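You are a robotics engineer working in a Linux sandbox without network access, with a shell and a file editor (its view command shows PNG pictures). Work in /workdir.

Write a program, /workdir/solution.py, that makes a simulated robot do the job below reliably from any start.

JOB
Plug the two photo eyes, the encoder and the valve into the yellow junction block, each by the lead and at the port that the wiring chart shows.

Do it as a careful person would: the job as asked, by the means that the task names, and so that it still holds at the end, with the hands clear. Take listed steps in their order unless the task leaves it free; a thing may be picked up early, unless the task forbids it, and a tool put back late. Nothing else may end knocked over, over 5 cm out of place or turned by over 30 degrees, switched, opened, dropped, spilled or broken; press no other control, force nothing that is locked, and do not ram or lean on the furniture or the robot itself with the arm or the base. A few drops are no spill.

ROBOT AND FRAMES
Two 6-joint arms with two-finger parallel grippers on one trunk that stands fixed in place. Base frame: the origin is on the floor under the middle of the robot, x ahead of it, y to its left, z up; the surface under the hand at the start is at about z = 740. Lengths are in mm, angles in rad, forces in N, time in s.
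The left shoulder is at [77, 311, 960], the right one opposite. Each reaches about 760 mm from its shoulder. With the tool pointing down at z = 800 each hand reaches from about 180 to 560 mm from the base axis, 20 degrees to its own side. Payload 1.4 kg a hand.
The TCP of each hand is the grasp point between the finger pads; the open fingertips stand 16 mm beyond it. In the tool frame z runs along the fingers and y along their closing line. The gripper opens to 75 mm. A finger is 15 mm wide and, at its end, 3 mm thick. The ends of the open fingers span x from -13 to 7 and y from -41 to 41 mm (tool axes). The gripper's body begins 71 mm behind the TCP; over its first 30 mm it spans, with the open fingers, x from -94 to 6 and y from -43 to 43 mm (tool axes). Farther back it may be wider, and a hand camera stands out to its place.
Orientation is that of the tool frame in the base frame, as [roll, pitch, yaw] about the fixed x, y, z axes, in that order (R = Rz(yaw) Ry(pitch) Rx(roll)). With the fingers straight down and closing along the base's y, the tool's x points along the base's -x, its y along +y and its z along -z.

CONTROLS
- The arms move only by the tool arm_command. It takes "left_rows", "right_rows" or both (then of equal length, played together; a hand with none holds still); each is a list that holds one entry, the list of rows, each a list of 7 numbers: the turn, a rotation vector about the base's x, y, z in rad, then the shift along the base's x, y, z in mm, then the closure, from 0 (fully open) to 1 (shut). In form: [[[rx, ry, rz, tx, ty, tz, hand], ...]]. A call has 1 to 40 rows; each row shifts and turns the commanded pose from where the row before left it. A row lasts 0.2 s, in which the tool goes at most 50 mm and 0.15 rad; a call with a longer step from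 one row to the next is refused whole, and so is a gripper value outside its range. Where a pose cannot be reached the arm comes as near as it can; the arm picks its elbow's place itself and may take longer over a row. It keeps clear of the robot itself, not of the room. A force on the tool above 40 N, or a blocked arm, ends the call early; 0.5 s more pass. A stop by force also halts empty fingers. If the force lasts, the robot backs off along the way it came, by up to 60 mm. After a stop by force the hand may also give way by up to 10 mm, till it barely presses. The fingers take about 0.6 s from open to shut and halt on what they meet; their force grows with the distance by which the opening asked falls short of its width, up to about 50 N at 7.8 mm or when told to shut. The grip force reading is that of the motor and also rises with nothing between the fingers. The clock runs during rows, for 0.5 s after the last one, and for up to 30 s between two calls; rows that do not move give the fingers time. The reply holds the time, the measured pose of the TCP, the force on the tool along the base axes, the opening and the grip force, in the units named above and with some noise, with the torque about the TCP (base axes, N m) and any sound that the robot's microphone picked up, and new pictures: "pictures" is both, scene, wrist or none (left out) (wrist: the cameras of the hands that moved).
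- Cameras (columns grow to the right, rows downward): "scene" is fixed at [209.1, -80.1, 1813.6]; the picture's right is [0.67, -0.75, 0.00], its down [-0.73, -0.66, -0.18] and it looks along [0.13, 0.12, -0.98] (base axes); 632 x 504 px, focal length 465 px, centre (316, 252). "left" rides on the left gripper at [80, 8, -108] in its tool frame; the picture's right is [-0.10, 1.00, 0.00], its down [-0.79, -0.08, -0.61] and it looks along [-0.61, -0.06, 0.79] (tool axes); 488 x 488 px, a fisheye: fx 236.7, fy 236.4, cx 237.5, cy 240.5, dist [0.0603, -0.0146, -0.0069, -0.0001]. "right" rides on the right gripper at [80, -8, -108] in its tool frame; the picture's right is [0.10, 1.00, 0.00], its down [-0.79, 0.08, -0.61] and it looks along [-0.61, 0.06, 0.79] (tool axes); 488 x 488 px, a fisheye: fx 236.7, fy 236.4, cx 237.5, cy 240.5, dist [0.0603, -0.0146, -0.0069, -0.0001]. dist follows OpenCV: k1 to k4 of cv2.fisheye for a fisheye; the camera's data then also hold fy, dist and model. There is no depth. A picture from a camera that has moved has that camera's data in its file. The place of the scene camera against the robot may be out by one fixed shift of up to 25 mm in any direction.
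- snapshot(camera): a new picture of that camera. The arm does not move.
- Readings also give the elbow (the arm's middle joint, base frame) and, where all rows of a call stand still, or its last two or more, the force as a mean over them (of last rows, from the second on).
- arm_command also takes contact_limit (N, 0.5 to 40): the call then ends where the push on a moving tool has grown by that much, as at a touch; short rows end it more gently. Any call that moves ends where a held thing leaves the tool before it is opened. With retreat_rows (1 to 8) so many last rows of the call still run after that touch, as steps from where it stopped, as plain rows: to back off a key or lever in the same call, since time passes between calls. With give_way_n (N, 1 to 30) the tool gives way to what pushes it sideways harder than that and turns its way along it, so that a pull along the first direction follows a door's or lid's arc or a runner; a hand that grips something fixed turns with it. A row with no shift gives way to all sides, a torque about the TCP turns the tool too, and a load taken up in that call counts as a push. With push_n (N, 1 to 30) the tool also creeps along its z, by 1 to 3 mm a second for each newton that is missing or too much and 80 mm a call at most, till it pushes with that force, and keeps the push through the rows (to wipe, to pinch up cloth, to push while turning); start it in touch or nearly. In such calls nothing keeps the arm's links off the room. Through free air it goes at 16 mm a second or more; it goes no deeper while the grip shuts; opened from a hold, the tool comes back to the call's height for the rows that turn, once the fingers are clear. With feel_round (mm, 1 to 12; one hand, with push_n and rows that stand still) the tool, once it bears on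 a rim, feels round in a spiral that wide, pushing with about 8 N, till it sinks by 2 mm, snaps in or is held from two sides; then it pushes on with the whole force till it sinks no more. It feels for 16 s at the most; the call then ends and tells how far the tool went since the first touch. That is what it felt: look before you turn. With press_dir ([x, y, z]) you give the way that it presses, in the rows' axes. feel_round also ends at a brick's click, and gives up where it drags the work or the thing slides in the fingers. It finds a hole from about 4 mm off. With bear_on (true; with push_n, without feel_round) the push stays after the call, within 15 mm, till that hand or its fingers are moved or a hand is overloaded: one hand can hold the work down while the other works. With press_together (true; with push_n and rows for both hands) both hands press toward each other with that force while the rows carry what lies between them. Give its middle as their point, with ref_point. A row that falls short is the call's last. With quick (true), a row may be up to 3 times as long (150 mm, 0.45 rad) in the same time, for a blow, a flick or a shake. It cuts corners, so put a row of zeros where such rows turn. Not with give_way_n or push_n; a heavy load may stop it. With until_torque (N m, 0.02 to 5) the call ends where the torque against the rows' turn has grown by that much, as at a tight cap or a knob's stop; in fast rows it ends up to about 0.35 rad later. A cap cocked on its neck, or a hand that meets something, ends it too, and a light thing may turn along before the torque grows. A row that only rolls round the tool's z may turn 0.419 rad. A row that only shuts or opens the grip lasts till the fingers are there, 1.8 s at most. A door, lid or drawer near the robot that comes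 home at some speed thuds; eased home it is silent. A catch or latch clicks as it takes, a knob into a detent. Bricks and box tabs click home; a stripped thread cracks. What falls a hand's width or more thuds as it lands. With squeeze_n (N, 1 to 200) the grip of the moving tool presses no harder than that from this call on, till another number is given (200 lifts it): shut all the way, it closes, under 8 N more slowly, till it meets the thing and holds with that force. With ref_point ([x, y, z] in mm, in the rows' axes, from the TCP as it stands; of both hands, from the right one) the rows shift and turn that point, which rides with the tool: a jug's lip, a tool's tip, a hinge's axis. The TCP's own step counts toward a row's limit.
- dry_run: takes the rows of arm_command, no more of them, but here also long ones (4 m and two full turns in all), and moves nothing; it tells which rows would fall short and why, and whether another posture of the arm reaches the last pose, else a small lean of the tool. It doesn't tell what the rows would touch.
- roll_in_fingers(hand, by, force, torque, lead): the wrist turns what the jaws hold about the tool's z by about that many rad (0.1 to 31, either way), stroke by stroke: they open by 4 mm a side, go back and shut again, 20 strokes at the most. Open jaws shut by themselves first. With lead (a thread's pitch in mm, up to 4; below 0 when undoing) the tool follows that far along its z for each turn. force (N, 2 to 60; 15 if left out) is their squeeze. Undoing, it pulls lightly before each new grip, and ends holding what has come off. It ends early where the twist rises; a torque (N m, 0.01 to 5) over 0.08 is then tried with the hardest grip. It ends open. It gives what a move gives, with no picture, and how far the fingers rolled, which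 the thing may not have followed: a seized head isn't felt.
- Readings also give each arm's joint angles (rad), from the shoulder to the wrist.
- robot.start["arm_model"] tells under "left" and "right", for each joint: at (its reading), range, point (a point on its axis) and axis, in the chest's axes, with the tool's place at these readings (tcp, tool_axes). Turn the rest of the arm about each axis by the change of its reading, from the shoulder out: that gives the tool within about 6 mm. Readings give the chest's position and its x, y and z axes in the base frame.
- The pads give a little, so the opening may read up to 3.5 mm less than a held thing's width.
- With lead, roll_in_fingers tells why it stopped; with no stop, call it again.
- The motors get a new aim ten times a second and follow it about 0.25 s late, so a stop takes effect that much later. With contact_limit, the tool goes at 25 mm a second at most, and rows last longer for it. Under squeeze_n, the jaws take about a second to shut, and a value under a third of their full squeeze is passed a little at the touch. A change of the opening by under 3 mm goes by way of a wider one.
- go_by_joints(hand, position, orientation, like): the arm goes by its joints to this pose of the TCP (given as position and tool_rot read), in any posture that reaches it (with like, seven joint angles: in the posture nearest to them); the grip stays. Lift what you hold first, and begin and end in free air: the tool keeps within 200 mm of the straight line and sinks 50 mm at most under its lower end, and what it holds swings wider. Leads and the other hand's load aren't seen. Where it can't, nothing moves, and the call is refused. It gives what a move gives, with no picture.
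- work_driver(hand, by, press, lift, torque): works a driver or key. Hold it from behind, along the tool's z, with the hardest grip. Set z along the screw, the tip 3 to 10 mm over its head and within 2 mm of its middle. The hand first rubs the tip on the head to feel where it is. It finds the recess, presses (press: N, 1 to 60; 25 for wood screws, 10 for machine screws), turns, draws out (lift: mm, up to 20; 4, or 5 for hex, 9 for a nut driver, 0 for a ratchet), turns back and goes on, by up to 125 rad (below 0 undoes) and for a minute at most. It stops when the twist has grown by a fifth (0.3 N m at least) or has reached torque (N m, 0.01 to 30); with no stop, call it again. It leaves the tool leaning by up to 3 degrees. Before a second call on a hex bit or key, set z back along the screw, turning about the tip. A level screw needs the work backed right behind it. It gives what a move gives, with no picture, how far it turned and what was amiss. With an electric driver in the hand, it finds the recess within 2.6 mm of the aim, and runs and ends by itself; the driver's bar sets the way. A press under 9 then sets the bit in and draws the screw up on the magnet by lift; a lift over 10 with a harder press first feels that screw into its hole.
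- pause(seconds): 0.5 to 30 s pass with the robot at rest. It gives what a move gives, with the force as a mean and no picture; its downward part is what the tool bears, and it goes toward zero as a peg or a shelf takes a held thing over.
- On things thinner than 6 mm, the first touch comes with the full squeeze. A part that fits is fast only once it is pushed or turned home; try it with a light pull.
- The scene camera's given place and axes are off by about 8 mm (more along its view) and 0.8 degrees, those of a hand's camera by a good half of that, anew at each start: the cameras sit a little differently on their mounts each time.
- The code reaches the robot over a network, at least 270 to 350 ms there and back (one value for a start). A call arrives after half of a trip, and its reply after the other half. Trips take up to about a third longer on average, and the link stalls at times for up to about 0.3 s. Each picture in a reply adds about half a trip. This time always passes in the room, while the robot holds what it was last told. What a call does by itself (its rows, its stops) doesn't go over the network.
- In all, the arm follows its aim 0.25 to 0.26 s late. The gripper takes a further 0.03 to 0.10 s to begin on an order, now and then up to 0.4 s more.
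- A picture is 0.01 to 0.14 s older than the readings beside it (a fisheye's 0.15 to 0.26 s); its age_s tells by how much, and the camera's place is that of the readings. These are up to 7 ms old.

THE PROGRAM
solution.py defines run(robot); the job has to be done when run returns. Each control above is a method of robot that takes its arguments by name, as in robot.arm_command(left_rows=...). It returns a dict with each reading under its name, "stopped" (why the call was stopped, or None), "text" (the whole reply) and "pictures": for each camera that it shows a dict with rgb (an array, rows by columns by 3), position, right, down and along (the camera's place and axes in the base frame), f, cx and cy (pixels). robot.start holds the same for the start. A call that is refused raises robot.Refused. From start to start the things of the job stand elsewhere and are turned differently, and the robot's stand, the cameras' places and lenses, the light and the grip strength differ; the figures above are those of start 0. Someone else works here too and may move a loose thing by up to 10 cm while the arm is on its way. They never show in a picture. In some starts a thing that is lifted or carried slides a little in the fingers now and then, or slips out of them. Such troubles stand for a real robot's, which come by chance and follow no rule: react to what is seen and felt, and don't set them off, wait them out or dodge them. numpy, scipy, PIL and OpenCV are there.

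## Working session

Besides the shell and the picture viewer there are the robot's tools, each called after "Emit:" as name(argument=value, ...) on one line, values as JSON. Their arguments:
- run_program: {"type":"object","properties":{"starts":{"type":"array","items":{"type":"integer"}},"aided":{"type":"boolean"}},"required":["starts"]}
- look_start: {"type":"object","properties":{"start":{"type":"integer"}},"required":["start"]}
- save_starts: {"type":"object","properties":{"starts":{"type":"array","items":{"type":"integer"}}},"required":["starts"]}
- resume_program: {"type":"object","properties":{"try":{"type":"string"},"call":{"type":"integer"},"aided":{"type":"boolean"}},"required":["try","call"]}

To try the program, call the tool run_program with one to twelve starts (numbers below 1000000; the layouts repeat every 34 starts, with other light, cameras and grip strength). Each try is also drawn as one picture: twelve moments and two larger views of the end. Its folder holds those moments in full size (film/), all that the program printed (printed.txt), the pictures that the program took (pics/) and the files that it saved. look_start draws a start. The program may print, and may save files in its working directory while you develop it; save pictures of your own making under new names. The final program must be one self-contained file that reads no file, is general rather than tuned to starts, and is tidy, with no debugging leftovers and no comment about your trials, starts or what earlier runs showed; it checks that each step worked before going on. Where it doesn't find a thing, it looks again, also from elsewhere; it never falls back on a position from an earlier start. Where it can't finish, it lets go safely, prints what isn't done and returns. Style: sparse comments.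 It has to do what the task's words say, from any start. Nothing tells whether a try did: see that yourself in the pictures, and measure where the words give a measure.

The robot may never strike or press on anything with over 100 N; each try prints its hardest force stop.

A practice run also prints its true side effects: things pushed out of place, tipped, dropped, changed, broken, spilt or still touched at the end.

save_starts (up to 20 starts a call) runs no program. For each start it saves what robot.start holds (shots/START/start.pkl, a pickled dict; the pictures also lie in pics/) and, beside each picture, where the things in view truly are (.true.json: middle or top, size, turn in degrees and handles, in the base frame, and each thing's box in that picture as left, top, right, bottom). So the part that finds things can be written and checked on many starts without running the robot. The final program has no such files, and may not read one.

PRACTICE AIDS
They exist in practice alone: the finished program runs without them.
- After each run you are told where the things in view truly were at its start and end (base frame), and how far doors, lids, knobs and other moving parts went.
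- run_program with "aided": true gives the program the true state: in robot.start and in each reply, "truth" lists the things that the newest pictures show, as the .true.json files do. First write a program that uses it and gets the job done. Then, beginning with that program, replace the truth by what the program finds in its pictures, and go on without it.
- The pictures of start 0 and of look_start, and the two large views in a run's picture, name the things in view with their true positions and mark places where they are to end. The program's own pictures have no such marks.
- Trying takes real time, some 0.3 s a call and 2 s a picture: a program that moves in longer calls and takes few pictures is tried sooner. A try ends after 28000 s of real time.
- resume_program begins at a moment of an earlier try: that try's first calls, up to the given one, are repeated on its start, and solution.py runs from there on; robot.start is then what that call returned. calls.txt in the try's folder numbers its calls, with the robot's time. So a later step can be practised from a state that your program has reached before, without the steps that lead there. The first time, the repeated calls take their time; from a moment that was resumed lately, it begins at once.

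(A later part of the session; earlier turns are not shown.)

```bash
cd /workdir; cat src/j_job.py
```

```text
LANE_START, LANE_GAP = (100, 38), 38  # where the trailing plug of a lead is laid, and how far behind each that lies there
LANE_ENDS = (80, 558), (125, 558)  # for the leading plugs of the inner and the outer lead on either side
PATIENCE = 24  # setbacks after which the job is given up
PUSHES = ((6, 10), (8, 14), (9, 18), (10, 22))  # mm past the socket's rim, N


def places(x, y, step):
    """Where the centre of a lying plug could be within these ranges."""
    x, y = combine(np.arange(*x, step), np.arange(*y, step))
    return np.c_[x, y, 7 + 10 * ((np.abs(x) < 64) & (np.abs(y) < 359))]


class Job:
    def __init__(self, robot):
        self.robot, self.room, self.rng = robot, Room(), np.random.default_rng(0)
        self.fit = np.r_[430, 0, BENCH_Z, np.zeros(13)]
        self.arms = [Arm(robot, side, self.fit[:3]) for side in ('left', 'right')]
        self.misses, self.fumbles, self.taken, self.patience = [], [], None, PATIENCE

    def park(self, arm):
        if np.abs(arm.q - arm.rest).max() > .15:
            arm.travel(arm.rest, self.room)

    def move(self, arm, q, speed=45):
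        self.park(self.arms[arm is self.arms[0]])
        arm.travel(q, self.room, speed)

    def aim(self, arm, eye, azimuth=0, pitch=10):
        """Brings an arm's camera to a place, pitched further up where need be."""
        R = np.array([pitched(azimuth, pitch + more) for more in range(0, 40, 5)])
        p = np.array(eye) - R @ arm.eye.t
        k = (arm.solve(p, R)[1] >= 0).argmax()
        self.move(arm, arm.nearest(p[k], R[k]))

    def locate(self, arm, cam, doubt, keep=True):
        """The camera as the plate in its picture places it, or None. Improves the arms' calibration."""
        placed, share = register(cam, self.room.solids, doubt)
        log('  reg', share, placed.t - cam.t, np.degrees(rotvec(placed.R @ cam.R.T)))  # dev
        dump('reg', arm, placed, share=share, seated=dict(self.room.seated))  # dev
        if share < .4:
            return None
        if keep:
            arm.sightings.append((arm.q, *arm.tool(placed)))
            self.fit = calibrate(self.arms, self.fit)
        return placed

    def find_plate(self):
        for arm in self.arms:
            pictures = [arm.eye.rgb]
            for x, y in ((330, 200), (380, 60), (260, 330), (260, 100)):
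                self.aim(arm, (np.array([x, y * arm.sign, 1080]) - self.fit[:3]) @ turn(Z * self.fit[3]))
                pictures.append(arm.look().rgb)
                mount, contrast = locate_camera(arm.eye, pictures, arm.read('grip_width'))
                log('mount', mount, contrast)  # dev
                if contrast < .35:
                    continue
                arm.eye = arm.eye.at(arm.eye.R, mount)
                place = spot_bar(arm.camera(), 30, (190, 330), (35, 110))
                if place is not None:
                    cam = arm.camera().within(turn(Z * place[3]), place[:3])
                    if not self.arms[0].sightings:
                        self.fit[:4] += np.r_[turn(Z * self.fit[3]) @ place[:3], place[3]]
                        self.fit = calibrate(self.arms, self.fit)
                    if self.locate(arm, cam, 1.3):
                        break
            else:
                raise Trouble(f'the {arm.side} hand does not find the junction block')
            arm.width = 10
            for eye, azimuth in (((0, 250, 280), -70), ((0, 60, 280), 70)):
                self.aim(arm, np.array(eye) * [1, arm.sign, 1], azimuth * arm.sign, 0)
                self.locate(arm, arm.look(), 1.3)
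            log('fit', self.fit[:3], np.degrees(self.fit[3:]))  # dev

    def read_wiring(self):
        for x, y, z in ((-90, -100, 330), (-90, 100, 330), (-40, -200, 380), (-40, 200, 380), (-30, -20, 270), (-30, 20, 270)):
            arm = self.arms[0 if y > 0 else 1]
            self.aim(arm, (min(x, x + 440 - self.fit[0]), y, z), 0, 55)
            chart = read_chart(arm.look())
            dump('chart', arm, arm.camera()); log('chart', chart)  # dev
            if chart:
                self.room.leads, self.room.foot = chart
                return
        raise Trouble('the wiring chart cannot be read')

    def masked(self, cam, colour):
        shapes = [corners(*stalk) for stalk in self.room.stalks()]
        return cam.without(shapes + FITTINGS if colour == 'black' else shapes)

    def view(self, x, y):
        """A picture of the bench from above that place."""
        arm = self.arms[0 if y > 0 else 1]
        arm.width = 10
        height = max([330] + [top[2] + 180 for _, top in self.room.arches()])
        self.aim(arm, (min(x, x + 440 - self.fit[0]), y, height))
        cam = self.locate(arm, arm.look(), .6, len(arm.sightings) < 5) or arm.camera()
        dump('view', arm, cam, seated=dict(self.room.seated))  # dev
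        self.viewer = arm  # dev
        return cam

    def loose(self, cams, colour):
        plugs = find_plugs([self.masked(cam, colour) for cam in cams], colour, places((-150, 400), (-620, 620), 3))
        log('search', colour, *[(p.centre, p.tip, round(p.score, 2)) for p in plugs], truths(self, self.viewer, colour))  # dev
        dump('search', self.viewer, cams[-1], colour=colour, plugs=plugs, seated=dict(self.room.seated))  # dev
        return [plug for plug in plugs if all(norm(plug.centre - miss) > 20 for miss in self.misses)]

    def search(self, colour, near, reach):
        """A loose plug of this lead within reach of that y, and the views that show it."""
        side, y = np.sign(near), np.clip(abs(near), 90, 370)
        cams = [self.view(-70, side * (y + 80))]
        for x, y, least in ((-70, y - 80, .55), (-10, y, .5), (-70, 480 - y, .48), (-70, -120, .45), (-70, -350, .42)):
            cams.append(self.view(x, side * y))
            for plug in self.loose(cams, colour):
                if plug.score > least and abs(plug.centre[1] - near) < reach:
                    return plug, [self.masked(cam, 'black') for cam in cams]
        self.misses = []
        self.patience -= 2
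        raise Trouble(f'no loose {colour} plug is to be seen')

    def survey(self, leads):
        """Where the plugs of these leads lie, first the one that is further to the device's side."""
        cams, ends = [self.view(-70, y) for y in (-380, -150, 150, 380)], {}
        for lead in leads:
            plugs = [plug for plug in self.loose(cams, lead.colour) if plug.score > .45] or [Plug(np.array([200, LENGTH / 2, 7]), Y, 0)]
            first = plugs[0].centre
            second = next((plug.centre for plug in plugs if norm(plug.centre - first) > 200), first - LENGTH * np.sign(plugs[0].tip[1]) * Y)
            ends[lead] = sorted((first, second), key=lambda centre: -centre[1] * lead.side)
        return ends

    def hover(self, grasp, colour, plug):
        """Looks at a plug from close by and returns where it lies."""
        arm = grasp.arm
        p, R, out = grasp.pose(plug)
        arm.width = 18 if grasp.neck else 30
        self.move(arm, arm.nearest(p + 90 * out, R, arm.solve(p, R)[0]))
        self.locate(arm, arm.look(), .5)
        cam = self.masked(arm.camera(), colour)
        plugs = find_plugs([cam], colour, places(*(plug.centre[:2, None] + [-120, 120]), 2))
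        log('hover', *[(p.centre, p.tip, round(p.score, 2)) for p in plugs])  # dev
        dump('hover', arm, cam, colour=colour, plugs=plugs)  # dev
        plugs = [seen for seen in plugs if seen.score > (.42 if same(seen, plug) else .6)]
        if not plugs:
            self.misses.append(plug.centre)
            raise Trouble(f'the {colour} plug is not where it seemed')
        return min(plugs, key=lambda seen: norm(seen.centre - plug.centre) / 200 - seen.score)

    def follow(self, grasp, colour, plug, last):
        """Where the plug lies now, seen between the fingertips."""
        arm = grasp.arm
        cam = self.masked(arm.look(), colour)
        plug = fit_plug([cam], colour, plug.centre, plug.tip, (3.5, 3.5, 0, 0, 0, .12))
        log(' near', plug.centre, plug.tip, plug.score, (arm.pose[0] - grasp.pose(plug)[0]) @ arm.pose[1], arm.read('force'))  # dev
        dump('near', arm, cam, colour=colour, plugs=[plug])  # dev
        if plug.score < .33:
            raise Trouble(f'lost sight of the {colour} plug')
        log('  cover', cover(cam, colour, plug, 27 if grasp.neck else 4.5))  # dev
        if last and len(self.fumbles) < 3 and cover(cam, colour, plug, 27 if grasp.neck else 4.5) > .11:
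            raise Trouble(f'another cable lies across the {colour} plug')
        return plug

    def pick(self, grasp, colour, plug, heights=(40, 14, 10)):
        """Takes a lying plug and returns how it sits in the tool frame."""
        for height in heights:
            p, R, out = grasp.pose(plug)
            grasp.arm.line(p + height * out, R, 20 if height > 20 else 4.5)
            plug = self.follow(grasp, colour, plug, height == heights[-1])
        grasp.arm.grip(14 if grasp.neck else 21 + abs(grasp.skew) / 4)
        return self.clasp(grasp, colour, plug)

    def clasp(self, grasp, colour, plug):
        arm = grasp.arm
        p, R, out = grasp.pose(plug)
        arm.line(p - 2 * out, R, 3)
        log(' down', (arm.pose[0] - p) @ R, (arm.pose[0] - p)[2], arm.read('force'))  # dev
        q = arm.q
        pressed = arm.loaded(q, -3 * Z * (norm(arm.read('force')) < 15))
        arm.play([pressed], 5, q)
        arm.grip(0)
        at, axes = arm.pose
        log(' shut', (at - p) @ R, (at - p)[2], np.degrees(rotvec(axes @ R.T)) @ R, arm.read('grip_width'), arm.read('force'))  # dev
        dump('shut', arm, arm.look()); log('  ', truths(self, arm, colour, plug.centre))  # dev
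        arm.play([q], 5, pressed)
        if not (grasp.neck or 10 < arm.read('grip_width') < 14.5):
            raise Trouble(f'the fingers missed the {colour} plug')
        tip = unit(plug.tip @ axes * [1, 0, 1])
        held = Plug((plug.centre - p) @ R * [1, 0, 1] + 1.8 * grasp.flip * np.cross(tip, Y), tip, 1)
        self.taken = at, axes
        arm.line(at + 35 * Z, axes, 10)
        return self.in_hand(arm, arm.look(), colour, held)

    def in_hand(self, arm, cam, colour, held):
        p, R = arm.tool(cam)
        cam = cam.within(R, p)
        seen = fit_held(cam, colour, held)
        log('  held', seen.centre, seen.tip, seen.score, arm.read('grip_width'))  # dev
        dump('held', arm, cam, colour=colour, plugs=[seen], prior=held)  # dev
        if seen.score < .33:
            raise Trouble(f'the {colour} plug has slipped')
        return seen

    def lower(self, arm, p, R):
        """Carries what the hand holds to the bench."""
        arm.travel(arm.nearest(p + 40 * Z, R, arm.solve(p, R)[0]), self.room, 30)
        arm.line(p + 10 * Z, R)
        self.taken = None
        arm.line(p - Z, R, 3)

    def set_down(self, grasp, held, rest, via=()):
        p, R, _ = grasp._replace(lean=rest.lean, skew=0).pose(rest)
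        p[2] = max(p[2], (rest.centre - R @ held.centre)[2])
        if len(via):
            grasp.arm.line(p + 55 * Z, R, 15, via + p - rest.centre)
        self.lower(grasp.arm, p, R)

    def regrasp(self, grasp, colour, held, rest):
        """Swings the hand to the slant for the socket while its half open fingers fence the plug in."""
        arm = grasp.arm
        arm.grip(17)
        p, R = arm.pose
        laid = Plug((p + R @ held.centre) * [1, 1, 0] + 7 * Z, unit(R @ held.tip * [1, 1, 0]), 1)
        p, R, _ = grasp_pose(laid.centre, laid.tip, np.linspace(grasp.slant, SLANT, 7), 1, np.full(7, rest.lean))
        arm.play(arm.nearest(p + 3 * Z, R, arm.q), 25)
        cam = self.masked(arm.look(), colour)
        plugs = find_plugs([cam], colour, places(*(laid.centre[:2, None] + [-45, 45]), 2))
        log('caged', laid.centre, *[(p.centre, p.tip, round(p.score, 2)) for p in plugs])  # dev
        dump('near', arm, cam, colour=colour, plugs=plugs)  # dev
        if not plugs or plugs[0].tip @ laid.tip < .7:
            raise Trouble(f'the {colour} plug has sprung away')
        grasp = Grasp(arm, SLANT, 1, rest.lean, 0, np.clip(np.degrees(np.cross(plugs[0].tip, laid.tip)[2]), -25, 25))
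        if norm((grasp.pose(plugs[0])[0] - arm.pose[0])[:2]) < 4:
            return self.clasp(grasp, colour, plugs[0])
        arm.grip(28)
        return self.pick(grasp, colour, plugs[0], (25, 14, 10))

    def let_go(self, arm):
        arm.grip(24)
        arm.shift(50 * unit(Z - arm.pose[1][:, 2]))

    def sight(self, arm, colour, held, doubt, keep):
        """The tool's true pose and the plug in its fingers, seen over the plate."""
        cam = arm.look()
        seen = self.in_hand(arm, cam, colour, held)
        if seen.tip @ held.tip < .985 or norm(seen.centre - held.centre) > 9:
            raise Trouble(f'the {colour} plug has slid in the fingers')
        p, R = arm.pose
        cam = cam.without([p + plug_corners(seen, 30) @ R.T])
        placed = self.locate(arm, cam, doubt, keep) or self.locate(arm, cam, 1, False)
        if placed is None:
            raise Trouble('the plate is not recognised from close by')
        return (*arm.tool(placed), seen)

    def align(self, arm, colour, held, target, gaps):
        """Brings the pin's end upright over the target. Returns its height over it."""
        for k in range(len(gaps) + 4):
            p, R, seen = self.sight(arm, colour, held, *((.5, True) if k == 0 and len(gaps) > 2 else (.25, False)))
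            pin = seen.centre + 24 * seen.tip
            error = p + R @ pin - target
            log(' align', error, R @ seen.tip, truths(self, arm, colour, target))  # dev
            if k >= len(gaps) and norm(error[:2]) < (.7, 1, 1.5, 2.5)[k - len(gaps)] and 0 < error[2] < 6:
                return error[2]
            axes = turn(np.cross(R @ seen.tip, -Z) * (k < len(gaps) - 1)) @ R
            at, now = arm.pose
            goal = target + gaps[min(k, len(gaps) - 1)] * Z - axes @ pin
            arm.line(at + now @ R.T @ (goal - p), now @ R.T @ axes, 8)
        raise Trouble('the plug does not come to stand over its socket')

    def push(self, arm, colour, held, socket, gap):
        """Pushes the plug down from that height. True if it is then fast in the socket."""
        def press(depth, force):
            nonlocal asked
            q = arm.loaded(arm.solve(p - (gap + depth) * Z, R, start)[0], -force * Z)
            arm.play([q], 6, asked)
            asked = asked if arm.short else q

        def offset():
            at, axes, seen = self.sight(arm, colour, held, .9, False)
            log(' push', at + axes @ seen.centre - socket, axes @ seen.tip, arm.pose[0] - p, arm.read('force'), arm.heard, truths(self, arm, colour, socket))  # dev
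            return at + axes @ seen.centre - socket

        start = asked = arm.q
        p, R = arm.pose
        arm.heard = ''
        try:
            for step in ((.5, 0), (2, 3), (4, 6)):
                press(*step)
            if offset()[2] > 22.8:
                return False
            for step in PUSHES:
                if 'snap' not in arm.heard:
                    press(*step)
            seat = offset() - SEAT * Z
            return 'snap' in arm.heard and abs(seat[2]) < 2.5 and norm(seat) < 12
        finally:
            if not arm.reply['stopped']:
                arm.play([arm.q], 10, asked)

    def insert(self, arm, colour, held, name, pose):
        socket = SOCKETS[name]
        self.move(arm, arm.solve(*pose)[0], 30)
        ahead = unit(arm.pose[1][:, 2] * [1, 1, 0])
        for k, probe in enumerate((0, -2.5, 2.5, -5, 5)):
            gap = self.align(arm, colour, held, socket + probe * ahead, (5, 3) if k else (16, 8, 3))
            if self.push(arm, colour, held, socket, gap):
                self.room.seated[name], self.taken = colour, None
                self.withdraw(arm)
                return
            arm.shift(8 * Z, 5)
        raise Trouble(f'the {colour} plug does not go into {name}')

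    def recover(self):
        """Lays a held plug back where it was taken, and raises the hands."""
        for arm in self.arms:
            if arm.width == 0 and self.taken:
                with suppress(Trouble):
                    arm.shift(25 * Z, 10)
                with suppress(Trouble):
                    self.lower(arm, *self.taken)
            if arm.pose[0][2] < 150 or arm.width == 0:
                for _ in range(3):
                    with suppress(Trouble):
                        arm.shift(3 * Z)
                        self.let_go(arm)
                        break
        self.taken = None

    @contextmanager
    def guarded(self):
        try:
            yield
        except Trouble as trouble:
            say(trouble)  # dev
            self.patience -= 1
            self.recover()

    def attempts(self, count):
        """Yields for each try a bias on the planner's costs: more chance, and less of the grasps that have failed."""
        self.misses, self.fumbles = [], []
        for k in range(count):
            if self.patience > 0:
                yield lambda grasp: self.rng.uniform(0, 8 * k) + 35 * self.fumbles.count(grasp.neck)

    def take(self, colour, plug, plan):
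        """Picks a plug up. Returns where it lay, the grasp, how it sits in it and where to set it down, if anywhere."""
        for _ in range(3):
            grasp, rest = plan(plug)
            plug, before = self.hover(grasp, colour, plug), plug
            if same(plug, before):
                break
        try:
            return plug, grasp, self.pick(grasp, colour, plug), rest
        except Trouble:
            self.fumbles.append(grasp.neck)
            raise

    def carry(self, colour, y, end, way):
        """Takes the plug that lies near this y to the end, by the way that is given for its place."""
        lifted = False
        for bias in self.attempts(4):
            with self.guarded():
                plug, _ = self.search(colour, y, 240)
                plug, grasp, held, rest = self.take(colour, plug, lambda at: plan_slide(self.room, self.arms, at, end, bias))
                lifted = True
                self.set_down(grasp, held, rest, way(plug.centre))
                self.let_go(grasp.arm)
                say(colour, 'carried')  # dev
            if lifted:
                return

    def unpin(self, lead, pivot, centre):
        """Draws a lead forward from under the chart."""
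        end = pivot + norm(centre - pivot) * heading(102 * np.sign(centre[1] - pivot[1])) + 7 * Z
        say(lead.colour, 'pinned', pivot, centre)  # dev
        self.carry(lead.colour, centre[1], end, lambda at: swing(at, pivot))

    def slide_out(self, lead, leading, trailing, waiting):
        """Draws a lead lengthwise to its device's side, so that its trailing plug comes to lie before the block."""
        start = np.array([LANE_START[0] + waiting * LANE_GAP, LANE_START[1] * lead.side, 7.])
        end = np.array([*LANE_ENDS[is_outer(lead, self.room.leads)], 7.]) * [1, lead.side, 1]
        self.carry(lead.colour, leading[1], end, lambda centre: sweep(centre, trailing, start, lead.side))

    def connect(self, lead, name, y):
        """Brings a plug of a lead into the named socket; of two loose ones, that near this y."""
        colour, others = lead.colour, set(COLOURS) - {lead.colour}
        stances = good_stances(self.room, self.arms, name)
        anchor = next((SOCKETS[other] for other, seated in self.room.seated.items() if seated == colour), None)
        for bias in self.attempts(5 if stances else 0):
            with self.guarded():
                plug, cams = self.search(colour, y, 240 if anchor is None else np.inf)
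                _, grasp, held, rest = self.take(colour, plug, lambda at: plan_pick(self.room, self.arms, list(stances), at, lambda: resting_places(at, cams, others, anchor), bias))
                if rest:
                    y = rest.centre[1]
                    self.set_down(grasp, held, rest)
                    if not turns_in_hand(grasp, stances):
                        self.let_go(grasp.arm)
                        say(colour, 'fetched')  # dev
                        continue
                    held = self.regrasp(grasp, colour, held, rest)
                self.insert(grasp.arm, colour, held, name, stances[grasp.arm])
                say(colour, name, 'in')  # dev
                return

    def wire_block(self):
        """Lays the leads out from front to back, so that none is drawn across another, and plugs each into the block
        as soon as its cable would not arch over a port that is still to be served."""
        tries = Counter()
        while self.patience > 0 and (leads := [lead for lead in self.room.leads if lead.port not in self.room.seated and tries[lead] < 5]):
            ends = self.survey(leads)
            laid = [lead for lead in leads if lead.device in self.room.seated or tries[lead] > 2 or ends[lead][0][1] * lead.side > 440]
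            if lead := next((lead for lead in leads if lead not in laid and tries[lead] < 2 and self.room.pinch(ends[lead])), None):
                self.unpin(lead, *self.room.pinch(ends[lead]))
            elif lead := next((lead for lead in laid if not is_outer(lead, leads)), None):
                self.connect(lead, lead.port, ends[lead][1][1])
            else:
                lead = min((lead for lead in leads if lead not in laid), key=lambda lead: depth(ends[lead], 0))
                self.slide_out(lead, *ends[lead], len(laid))
            tries[lead] += 1

    def wire_devices(self):
        for lead in sorted(self.room.leads, key=lambda lead: is_outer(lead, self.room.leads)):
            if lead.device not in self.room.seated:
                self.connect(lead, lead.device, 440 * lead.side)

    def press_home(self, arm, cam, plug):
        """Takes hold of a plug that stands proud of its socket, and pushes it down."""
        (p, R), (at, axes) = arm.tool(cam), arm.pose
        hold = at + axes @ R.T @ (plug.centre + 4.5 * Z - R @ PAD - p)
        arm.line(hold, axes, 8, [hold - 35 * axes[:, 2]])
        arm.grip(0)
        q = arm.q
        pressed = arm.loaded(arm.solve(arm.pose[0] - 5 * Z, axes, q)[0], -16 * Z)
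        arm.play([pressed], 6, q)
        arm.play([arm.q], 10, pressed)
        self.withdraw(arm)

    def withdraw(self, arm):
        arm.grip(24)
        arm.shift(-45 * arm.pose[1][:, 2], 10)

    def is_seated(self, name, colour):
        """Looks at a plug in its socket from the side, and pushes it home if it has risen."""
        socket, pressed = SOCKETS[name], False
        arm, p, R = lookout(self.room, self.arms, name)
        arm.width = 26
        for rise, aside in ((0, 0), (15, 25), (35, -25), (65, 0)):
            self.move(arm, arm.nearest(p + aside * R[:, 1] + rise * Z, R, arm.solve(p, R)[0]))
            cam = self.locate(arm, arm.look(), .8, False)
            if cam is None:
                continue
            seen = fit_outline(cam, colour, Plug(socket + (SEAT + 1.5) * Z, -Z, 1), np.cross(Z, socket - cam.t), (.5, 1, 4, .06, .02, .001))
            log('seated', name, seen.centre - socket, seen.score)  # dev
            dump('seated', arm, cam, colour=colour, plugs=[seen], name=name)  # dev
            if seen.score > .4:
                if pressed or seen.centre[2] < socket[2] + SEAT + 2.5:
                    return True
                say('pressing', name)  # dev
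                self.press_home(arm, cam, seen)
                pressed = True
        return False

    def inspect(self):
        """Forgets the plugs that are no longer in their sockets."""
        for name in sorted(self.room.seated, key=lambda name: SOCKETS[name][1]):
            with self.guarded():
                if not self.is_seated(name, self.room.seated[name]):
                    say(name, 'is empty')  # dev
                    del self.room.seated[name]

    def wire(self):
        """The block comes first, and is served again if a plug has come out of it."""
        for step in 3 * (self.wire_block, self.wire_block, self.wire_devices):
            before = len(self.room.seated), self.patience
            with self.guarded():
                step()
            if (len(self.room.seated), self.patience) != before:
                self.inspect()

    def undone(self):
        return [f'the {lead.colour} lead is not plugged into {name}' for lead in self.room.leads for name in (lead.device, lead.port) if name not in self.room.seated]


def is_outer(lead, leads):
    return any(other.side == lead.side and abs(SOCKETS[other.device][1]) < abs(SOCKETS[lead.device][1]) for other in leads)


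def same(plug, other):
    return norm(plug.centre - other.centre) < 20 and plug.tip @ other.tip > .95


def run(robot):
    job = Job(robot)
    DEV['job'] = job  # dev
    try:
        job.find_plate()
        job.read_wiring()
        job.wire()
    except Trouble as trouble:
        print('Nothing is plugged in:', trouble)
    for arm in job.arms:
        with job.guarded():
            job.park(arm)
    for line in job.undone():
        print('Not done:', line)
```

```bash
cd /workdir; cat src/a_head.py src/b_cam.py src/e_spot.py src/e_see.py
```

```text
"""Wires two photo eyes, an encoder and a valve to the junction block."""
import copy
from collections import Counter, namedtuple
from contextlib import contextmanager, suppress

import cv2
import numpy as np
from scipy.optimize import least_squares
from scipy.spatial.transform import Rotation

X, Y, Z = np.eye(3)
BENCH_Z = 740
COLOURS = ('green', 'orange', 'purple', 'black')
Lead = namedtuple('Lead', 'colour device port side')
Plug = namedtuple('Plug', 'centre tip score')


class Trouble(Exception):
    """A step did not work out."""


def turn(v):
    return Rotation.from_rotvec(np.asarray(v, float)).as_matrix()


def rotvec(R):
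    return Rotation.from_matrix(R).as_rotvec()


def norm(v):
    return np.linalg.norm(v, axis=-1)


def unit(v):
    v = np.asarray(v, float)
    return v / (norm(v)[..., None] + 1e-12)


def heading(degrees):
    a = np.radians(degrees)
    return np.stack([np.cos(a), np.sin(a), np.zeros_like(a)], -1)


def pitched(azimuth, pitch):
    """Tool axes for fingers raised from straight down by pitch, toward azimuth (degrees)."""
    return turn(Z * np.radians(azimuth)) @ turn(-Y * np.radians(pitch)) @ np.diag([-1., 1, -1])


class Camera:
    def __init__(self, picture):
        self.rgb = picture['rgb']
        self.image = self.rgb.astype(np.float32)
        self.t = np.array(picture['position'], float)
        self.R = Rotation.from_matrix(np.c_[picture['right'], picture['down'], picture['along']]).as_matrix()
        self.f = np.array([picture['f'], picture.get('fy', picture['f'])])
        self.c = np.array([picture['cx'], picture['cy']], float)
        self.k = np.array(picture['dist'], float)
        self.hidden, self.tones = np.zeros(self.rgb.shape[:2], np.uint8), {}

    def at(self, R, t):
        cam = copy.copy(self)
        cam.R, cam.t = R, np.array(t, float)
        return cam

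    def within(self, R, t):
        """This camera in the frame that has axes R and origin t."""
        return self.at(R.T @ self.R, (self.t - t) @ R)

    def moved(self, x, pivot):
        """This camera after the world has shifted by x[:3] and turned by x[3:] about pivot."""
        Q = turn(x[3:])
        return self.within(Q, pivot + x[:3] - Q @ pivot)

    def without(self, shapes):
        """This camera with the convex shapes (lists of corners) hidden too."""
        cam = copy.copy(self)
        cam.hidden, cam.tones = self.hidden.copy(), {}
        for corners in shapes:
            if ((corners - self.t) @ self.R[:, 2] > 0).all():
                cv2.fillConvexPoly(cam.hidden, cv2.convexHull(self.project(corners).round().astype(np.int32)), 1)
        return cam

    def stretch(self, angle):
        a, k = angle * angle, self.k
        return 1 + a * (k[0] + a * (k[1] + a * (k[2] + a * k[3])))

    def project(self, P):
        v = (np.asarray(P, float) - self.t) @ self.R
        r = np.hypot(v[..., 0], v[..., 1]) + 1e-12
        angle = np.minimum(np.arctan2(r, v[..., 2]), 1.5)
        return v[..., :2] * (angle * self.stretch(angle) / r)[..., None] * self.f + self.c

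    def shows(self, uv, margin=5):
        inside = (uv > margin).all(-1) & (uv < np.array(self.rgb.shape[1::-1]) - margin).all(-1)
        return inside & (norm(uv - self.c) < 265 - margin)

    def ray(self, uv):
        m = (np.asarray(uv, float) - self.c) / self.f
        r = norm(m) + 1e-12
        angle = r
        for _ in range(6):
            angle = r / self.stretch(angle)
        return np.concatenate([m * (np.sin(angle) / r)[..., None], np.cos(angle)[..., None]], -1) @ self.R.T

    def at_height(self, uv, z):
        v = self.ray(uv)
        return self.t + v * ((z - self.t[2]) / v[..., 2])[..., None]


def tone(cam, colour):
    """How much each pixel looks like the given lead or like steel, from 0 to 1; NaN where it is hidden."""
    if colour not in cam.tones:
        light, blue, green = np.moveaxis(features(cv2.GaussianBlur(cam.image, (0, 0), .6)), -1, 0)
        pixels = np.stack(np.meshgrid(*map(np.arange, light.shape[::-1])), -1)
        shown = cam.shows(pixels) & (cam.hidden == 0)
        bench = shown & (blue >= np.percentile(blue[shown], 70))
        blue, green = blue - np.median(blue[bench]) + .42, green - np.median(green[bench]) + .03
        warm = np.clip(-blue / .4 - .5, 0, 1)
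        plain = np.clip(2 - np.abs(green) / .1, 0, 1) * (1 - warm)
        grey = np.clip((.38 - blue) / .2, 0, 1)
        if colour == 'black':
            around = cv2.blur(cv2.morphologyEx(cv2.medianBlur(light, 5), cv2.MORPH_CLOSE, np.ones((33, 33))), (21, 21))
            dark = np.minimum(around, np.median(light[bench]) + .25) - light
            value = plain * np.clip(dark / .5 - .3, 0, 1) * np.clip(grey + np.maximum(dark / .4 - 1.4, 0), 0, 1)
        else:
            value = {'steel': plain * grey, 'green': np.clip(green / .45, 0, 1) * (1 - warm), 'purple': np.clip(-green / .42, 0, 1) * (1 - warm),
                     'orange': np.clip((.2 - blue) / 1.2, 0, 1) * np.clip(1.5 - np.abs(green + .1) / .2, 0, 1)}[colour]
        cam.tones[colour] = np.where(shown, value, np.nan).astype(np.float32)
    return cam.tones[colour]


def patch(along, across, radius=0):
    """Spots on a round body: mm along it, across it and from its axis toward the camera."""
    return [(s, t, np.sqrt(max(radius ** 2 - t ** 2, 0))) for s in along for t in across]


# Patches of a plug and beside it, and which must show more of its colour than which.
PATCHES = [patch((-11, -6, -1, 5.5), (-4.8, -2), 6.3), patch((-11, -6, -1, 5.5), (4.8, 2), 6.3),
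           patch((-11, -5, 1, 6), (-8.3,)), patch((-11, -5, 1, 6), (8.3,)),
           patch((2, 5.5), (-3.5, 0, 3.5), 6.3), patch((8.7, 12), (-3.5, 0, 3.5), 6.8), patch((18, 23, 29), (0,), 2.4),
           patch((-15, -20, -25), (0,), 3), patch((-16, -21), (-6.5, 6.5))]
CONTRASTS = np.array([(0, 2), (1, 3), (4, 5), (4, 6), (7, 8)])
SPOTS, NUT = np.vstack(PATCHES), np.array(patch((11, 13.5), (-3, 0, 3), 6.8))
MEMBERS = np.repeat(np.eye(len(PATCHES), dtype=np.float32), [len(p) for p in PATCHES], axis=0)


def stencil(cam, centres, tips):
    """Where plugs are in the picture, and the pixel steps for a mm along them, across them and toward the camera."""
    across = unit(np.cross(tips, centres - cam.t))
    steps = 5 * np.stack([tips, across, np.cross(tips, across)], -2)
    centres = centres[..., None, :]
    return cam.project(centres), (cam.project(centres + steps) - cam.project(centres - steps)) / 10


def likeness(cams, colour, centres, tips):
    """How well plugs at these centres with these tip directions fit the pictures, up to about 1."""
    total, weights = 0, 0
    for cam in cams:
        uv, steps = stencil(cam, centres, tips)
        values, steel = (sample(tone(cam, name), uv + spots @ steps) for name, spots in ((colour, SPOTS), ('steel', NUT)))
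        seen = np.isfinite(values) @ MEMBERS
        means = np.nan_to_num(values) @ MEMBERS / (seen + 1e-6)
        known = (seen[:, CONTRASTS] > 0).all(-1)
        contrast = np.where(known, means[:, CONTRASTS[:, 0]] - means[:, CONTRASTS[:, 1]], .3)
        weight = known[:, 2] * known.mean(1) * np.minimum(norm(steps[:, 0]), 1.5)
        nut = np.minimum(.55 + np.nan_to_num(steel, nan=.5).mean(1), 1)
        total, weights = total + weight * nut * (contrast.mean(1) + contrast.min(1)) / 2, weights + weight
    return total / np.maximum(weights, .3)


def cover(cam, colour, plug, back):
    """What share of a plug another lead hides, about this far behind its centre."""
    uv, steps = stencil(cam, plug.centre, plug.tip)
    uv = uv + patch(np.linspace(-9, 9, 13) - back, np.linspace(-4, 4, 7), 6.3) @ steps
    return max((np.nan_to_num(sample(tone(cam, other), uv)) > .5).mean() for other in COLOURS if other != colour)


def fit_plug(cams, colour, centre, tip, spread, axes=np.eye(3)):
    """The best fitting plug near a guess. The spread holds three shifts and three turns in the given axes."""
    spread = np.array(spread, float) + 1e-6

    def plugs(x):
        return centre + x[:, :3] @ axes.T, unit(tip + np.cross(x[:, 3:] @ axes.T, tip))

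    def score(x, _):
        return likeness(cams, colour, *plugs(x)) - .004 * ((x / spread) ** 2).sum(1)

    centres, tips = plugs(climb(score, spread, 700)[None])
    return Plug(centres[0], tips[0], likeness(cams, colour, centres, tips)[0])


def scan(cam, colour, places):
    """The plugs that one picture shows lying at any of these places, best first."""
    value = tone(cam, colour)
    known = np.isfinite(value).astype(np.float32)
    size = 237 / np.median(norm(places - cam.t))
    near, wide = (cv2.GaussianBlur(np.nan_to_num(value), (0, 0), s * size) / (cv2.GaussianBlur(known, (0, 0), s * size) + 1e-3) for s in (3, 10))
    bulge = sample((near - wide) * known, cam.project(places))
    places = places[np.argsort(-bulge)[:min(900, (bulge > .12).sum())]]
    tips = heading(np.arange(0, 360, 15.))
    centres, tips = (places[:, None] + 3 * tips).reshape(-1, 3), np.tile(tips, (len(places), 1))
    scores = likeness([cam], colour, centres, tips)
    found = []
    while len(found) < 4 and scores.max(initial=0) > .27:
        k = scores.argmax()
        found.append(Plug(centres[k], tips[k], scores[k]))
        scores[norm(centres - centres[k]) < 30] = 0
    return found


def find_plugs(cams, colour, places):
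    """The plugs of a lead that the pictures agree on, best first; they may lie higher than the places."""
    found = []
    for cam, guess in sorted(((cam, g) for cam in cams for g in scan(cam, colour, places)), key=lambda g: -g[1].score):
        if any(plug.score > .4 and norm(cam.project(plug.centre) - cam.project(guess.centre)) < 8 for plug in found):
            continue
        plug = fit_plug(cams, colour, guess.centre, guess.tip, (3, 3, 1, 0, 0, .15))
        if plug.score < .45 and len(cams) > 1:
            sight = unit(cam.t - guess.centre)
            side = unit(np.cross(sight, Y + .1 * Z))
            raised = fit_plug(cams, colour, guess.centre + 15 * sight, guess.tip, (2, 2, 30, .3, .3, .1), np.c_[side, np.cross(sight, side), sight])
            plug = raised if raised.score > plug.score + .1 else plug
        found.append(plug._replace(score=plug.score - .1 * (abs(plug.centre[0]) < 50)))
    found.sort(key=lambda plug: -plug.score)
    return [plug for k, plug in enumerate(found) if plug.score > .36 and all(norm(plug.centre - o.centre) > 30 for o in found[:k])]


# Outline of a finger as its camera sees it; tool axes, y counted outward from the inner face.
FINGER = np.array([(6, 6.9, -6), (6, 3.1, 15.5), (6, 2.5, 16.2), (6, .9, 16.2), (5, .3, 16.2), (-5.8, .1, 14.1), (-24.7, .7, -6)])


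def finger_outline(width):
    points = np.vstack([np.linspace(a, b, 3 + int(norm(b - a) / 2)) for a, b in zip(FINGER, FINGER[1:])]) + Y * width / 2
    along = np.repeat(np.diff(FINGER, axis=0), 3 + (norm(np.diff(FINGER, axis=0)) / 2).astype(int), axis=0)
    return np.vstack([points, points * [1, -1, 1]]), unit(np.vstack([along, along * [-1, 1, -1]]))


def locate_camera(cam, pictures, width):
    """Where the camera sits in the tool frame, from the dark fingers in pictures with different backgrounds."""
    bright = np.max([features(rgb)[..., 0] for rgb in pictures], 0)
    points, along = finger_outline(width)
    tangent = unit(cam.project(points + .1 * along) - cam.project(points))
    outward = tangent[:, ::-1] * [-1, 1]
    grid = np.stack(np.meshgrid(*[np.arange(-9, 10)] * 3), -1).reshape(-1, 3)
    shift = np.zeros(3)
    for step, reach in ((1.8, 2), (.3, 1), (.1, 1)):
        uv = cam.project(points - (shift + step * grid)[:, None])
        contrast = np.tanh((sample(bright, uv + reach * outward) - sample(bright, uv - reach * outward)) / .5).mean(1)
        shift = shift + step * grid[contrast.argmax()]
    return cam.t + shift, contrast.max()


def hand_mask(cam, width):
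    """The pixels that the hand hides from its camera, which is given in the tool frame."""
    finger = np.vstack([FINGER, [(6, 0, -62), (6, 24, -62), (-30, 24, -62), (-60, 0, -62)]]) + Y * width / 2
    body = [(x, y * max(50, width / 2 + 26), z) for x in (-40, 8) for y in (-1, 1) for z in (-60, -100, -190)]
    mask = np.zeros(cam.rgb.shape[:2], np.uint8)
    for part in (finger, finger * [1, -1, 1], body):
        cv2.fillConvexPoly(mask, cv2.convexHull(cam.project(part).round().astype(np.int32)), 1)
    return cv2.dilate(mask, np.ones((3, 3), np.uint8))


def spot_bar(cam, height, lengths, widths):
    """Rough x, y, z and turn of the ground under the nearest yellow bar of this size; None if there is none."""
    f = cv2.GaussianBlur(features(cam.rgb), (0, 0), 1)
    count, labels = cv2.connectedComponents(((f[..., 1] < -.55) & (f[..., 2] > .2)).astype(np.uint8))
    found = []
    for k in range(1, count):
        uv = np.argwhere(labels == k)[:, ::-1]
        if len(uv) < 300 or (cam.ray(uv)[:, 2] > -.2).any():
            continue
        P = cam.at_height(uv, height) * [1, 1, 0]
        along = np.linalg.eigh(np.cov(P.T))[1][:, 2]
        along *= np.sign(along[1])
        R = np.c_[np.cross(along, Z), along, Z]
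        low, high = np.percentile(P @ R, (1, 99), axis=0)
        if lengths[0] < (high - low)[1] < lengths[1] and widths[0] < (high - low)[0] < widths[1]:
            found.append(np.r_[R @ (low + high) / 2, np.arctan2(-along[0], along[1])])
    return min(found, key=lambda place: place[0], default=None)


def register(cam, solids, doubt):
    """Corrects a camera that is given in the plate's frame, and tells what share of the plate's edges fit."""
    def outline(c):
        return Outline(c, solids, BENCH, c.hidden)

    first = outline(cam)
    if len(first.P) < 150:
        return cam, 0.
    pivot = np.median(first.P, 0)
    spread = doubt * np.array([10, 10, 8, .04, .04, .04])
    if doubt > .3:
        cam = search(cam, first, pivot, spread)
    return refine(cam, outline, pivot, spread)[:2]


def plug_axes(tip, side):
    """Axes of a plug's model: z toward the cable, y toward the given side."""
    x = unit(np.cross(tip, side))
    return np.stack([x, np.cross(x, tip), -tip], -1)


def plug_corners(plug, cable=0):
    return plug.centre + corners((-9, -9, -27), (9, 9, 27 + cable)) @ plug_axes(plug.tip, Y + .01 * X).T


def fit_outline(cam, colour, guess, side, spread):
    """The plug whose outline fits best near a guess. The spread holds shifts and turns in the plug's axes."""
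    solids, spread = plug_model(colour), np.array(spread)
    seen = cam.within(plug_axes(guess.tip, side), guess.centre)
    outline = Outline(seen, solids)
    if len(outline.P) < 30:
        return guess._replace(score=0)
    seen, share, _ = refine(search(seen, outline, np.zeros(3), spread), lambda c: Outline(c, solids), np.zeros(3), spread, (2, 1.5))
    axes = cam.R @ seen.R.T
    return Plug(cam.t - axes @ seen.t, -axes[:, 2], share)


def fit_held(cam, colour, guess):
    """The plug between the fingers, for a camera given in the tool frame."""
    firm = fit_outline(cam, colour, guess, Y, (.5, 1.5, 4, .04, .01, .001))
    if firm.score > .64:
        return firm
    slid = fit_outline(cam, colour, guess, Y, (4, 1.5, 7, .04, .2, .001))
    log('  slid', firm.score, slid.score, (slid.centre - guess.centre) @ plug_axes(guess.tip, Y), np.degrees(np.cross(guess.tip, slid.tip)))  # dev
    return slid if slid.score > firm.score + .08 else firm
```

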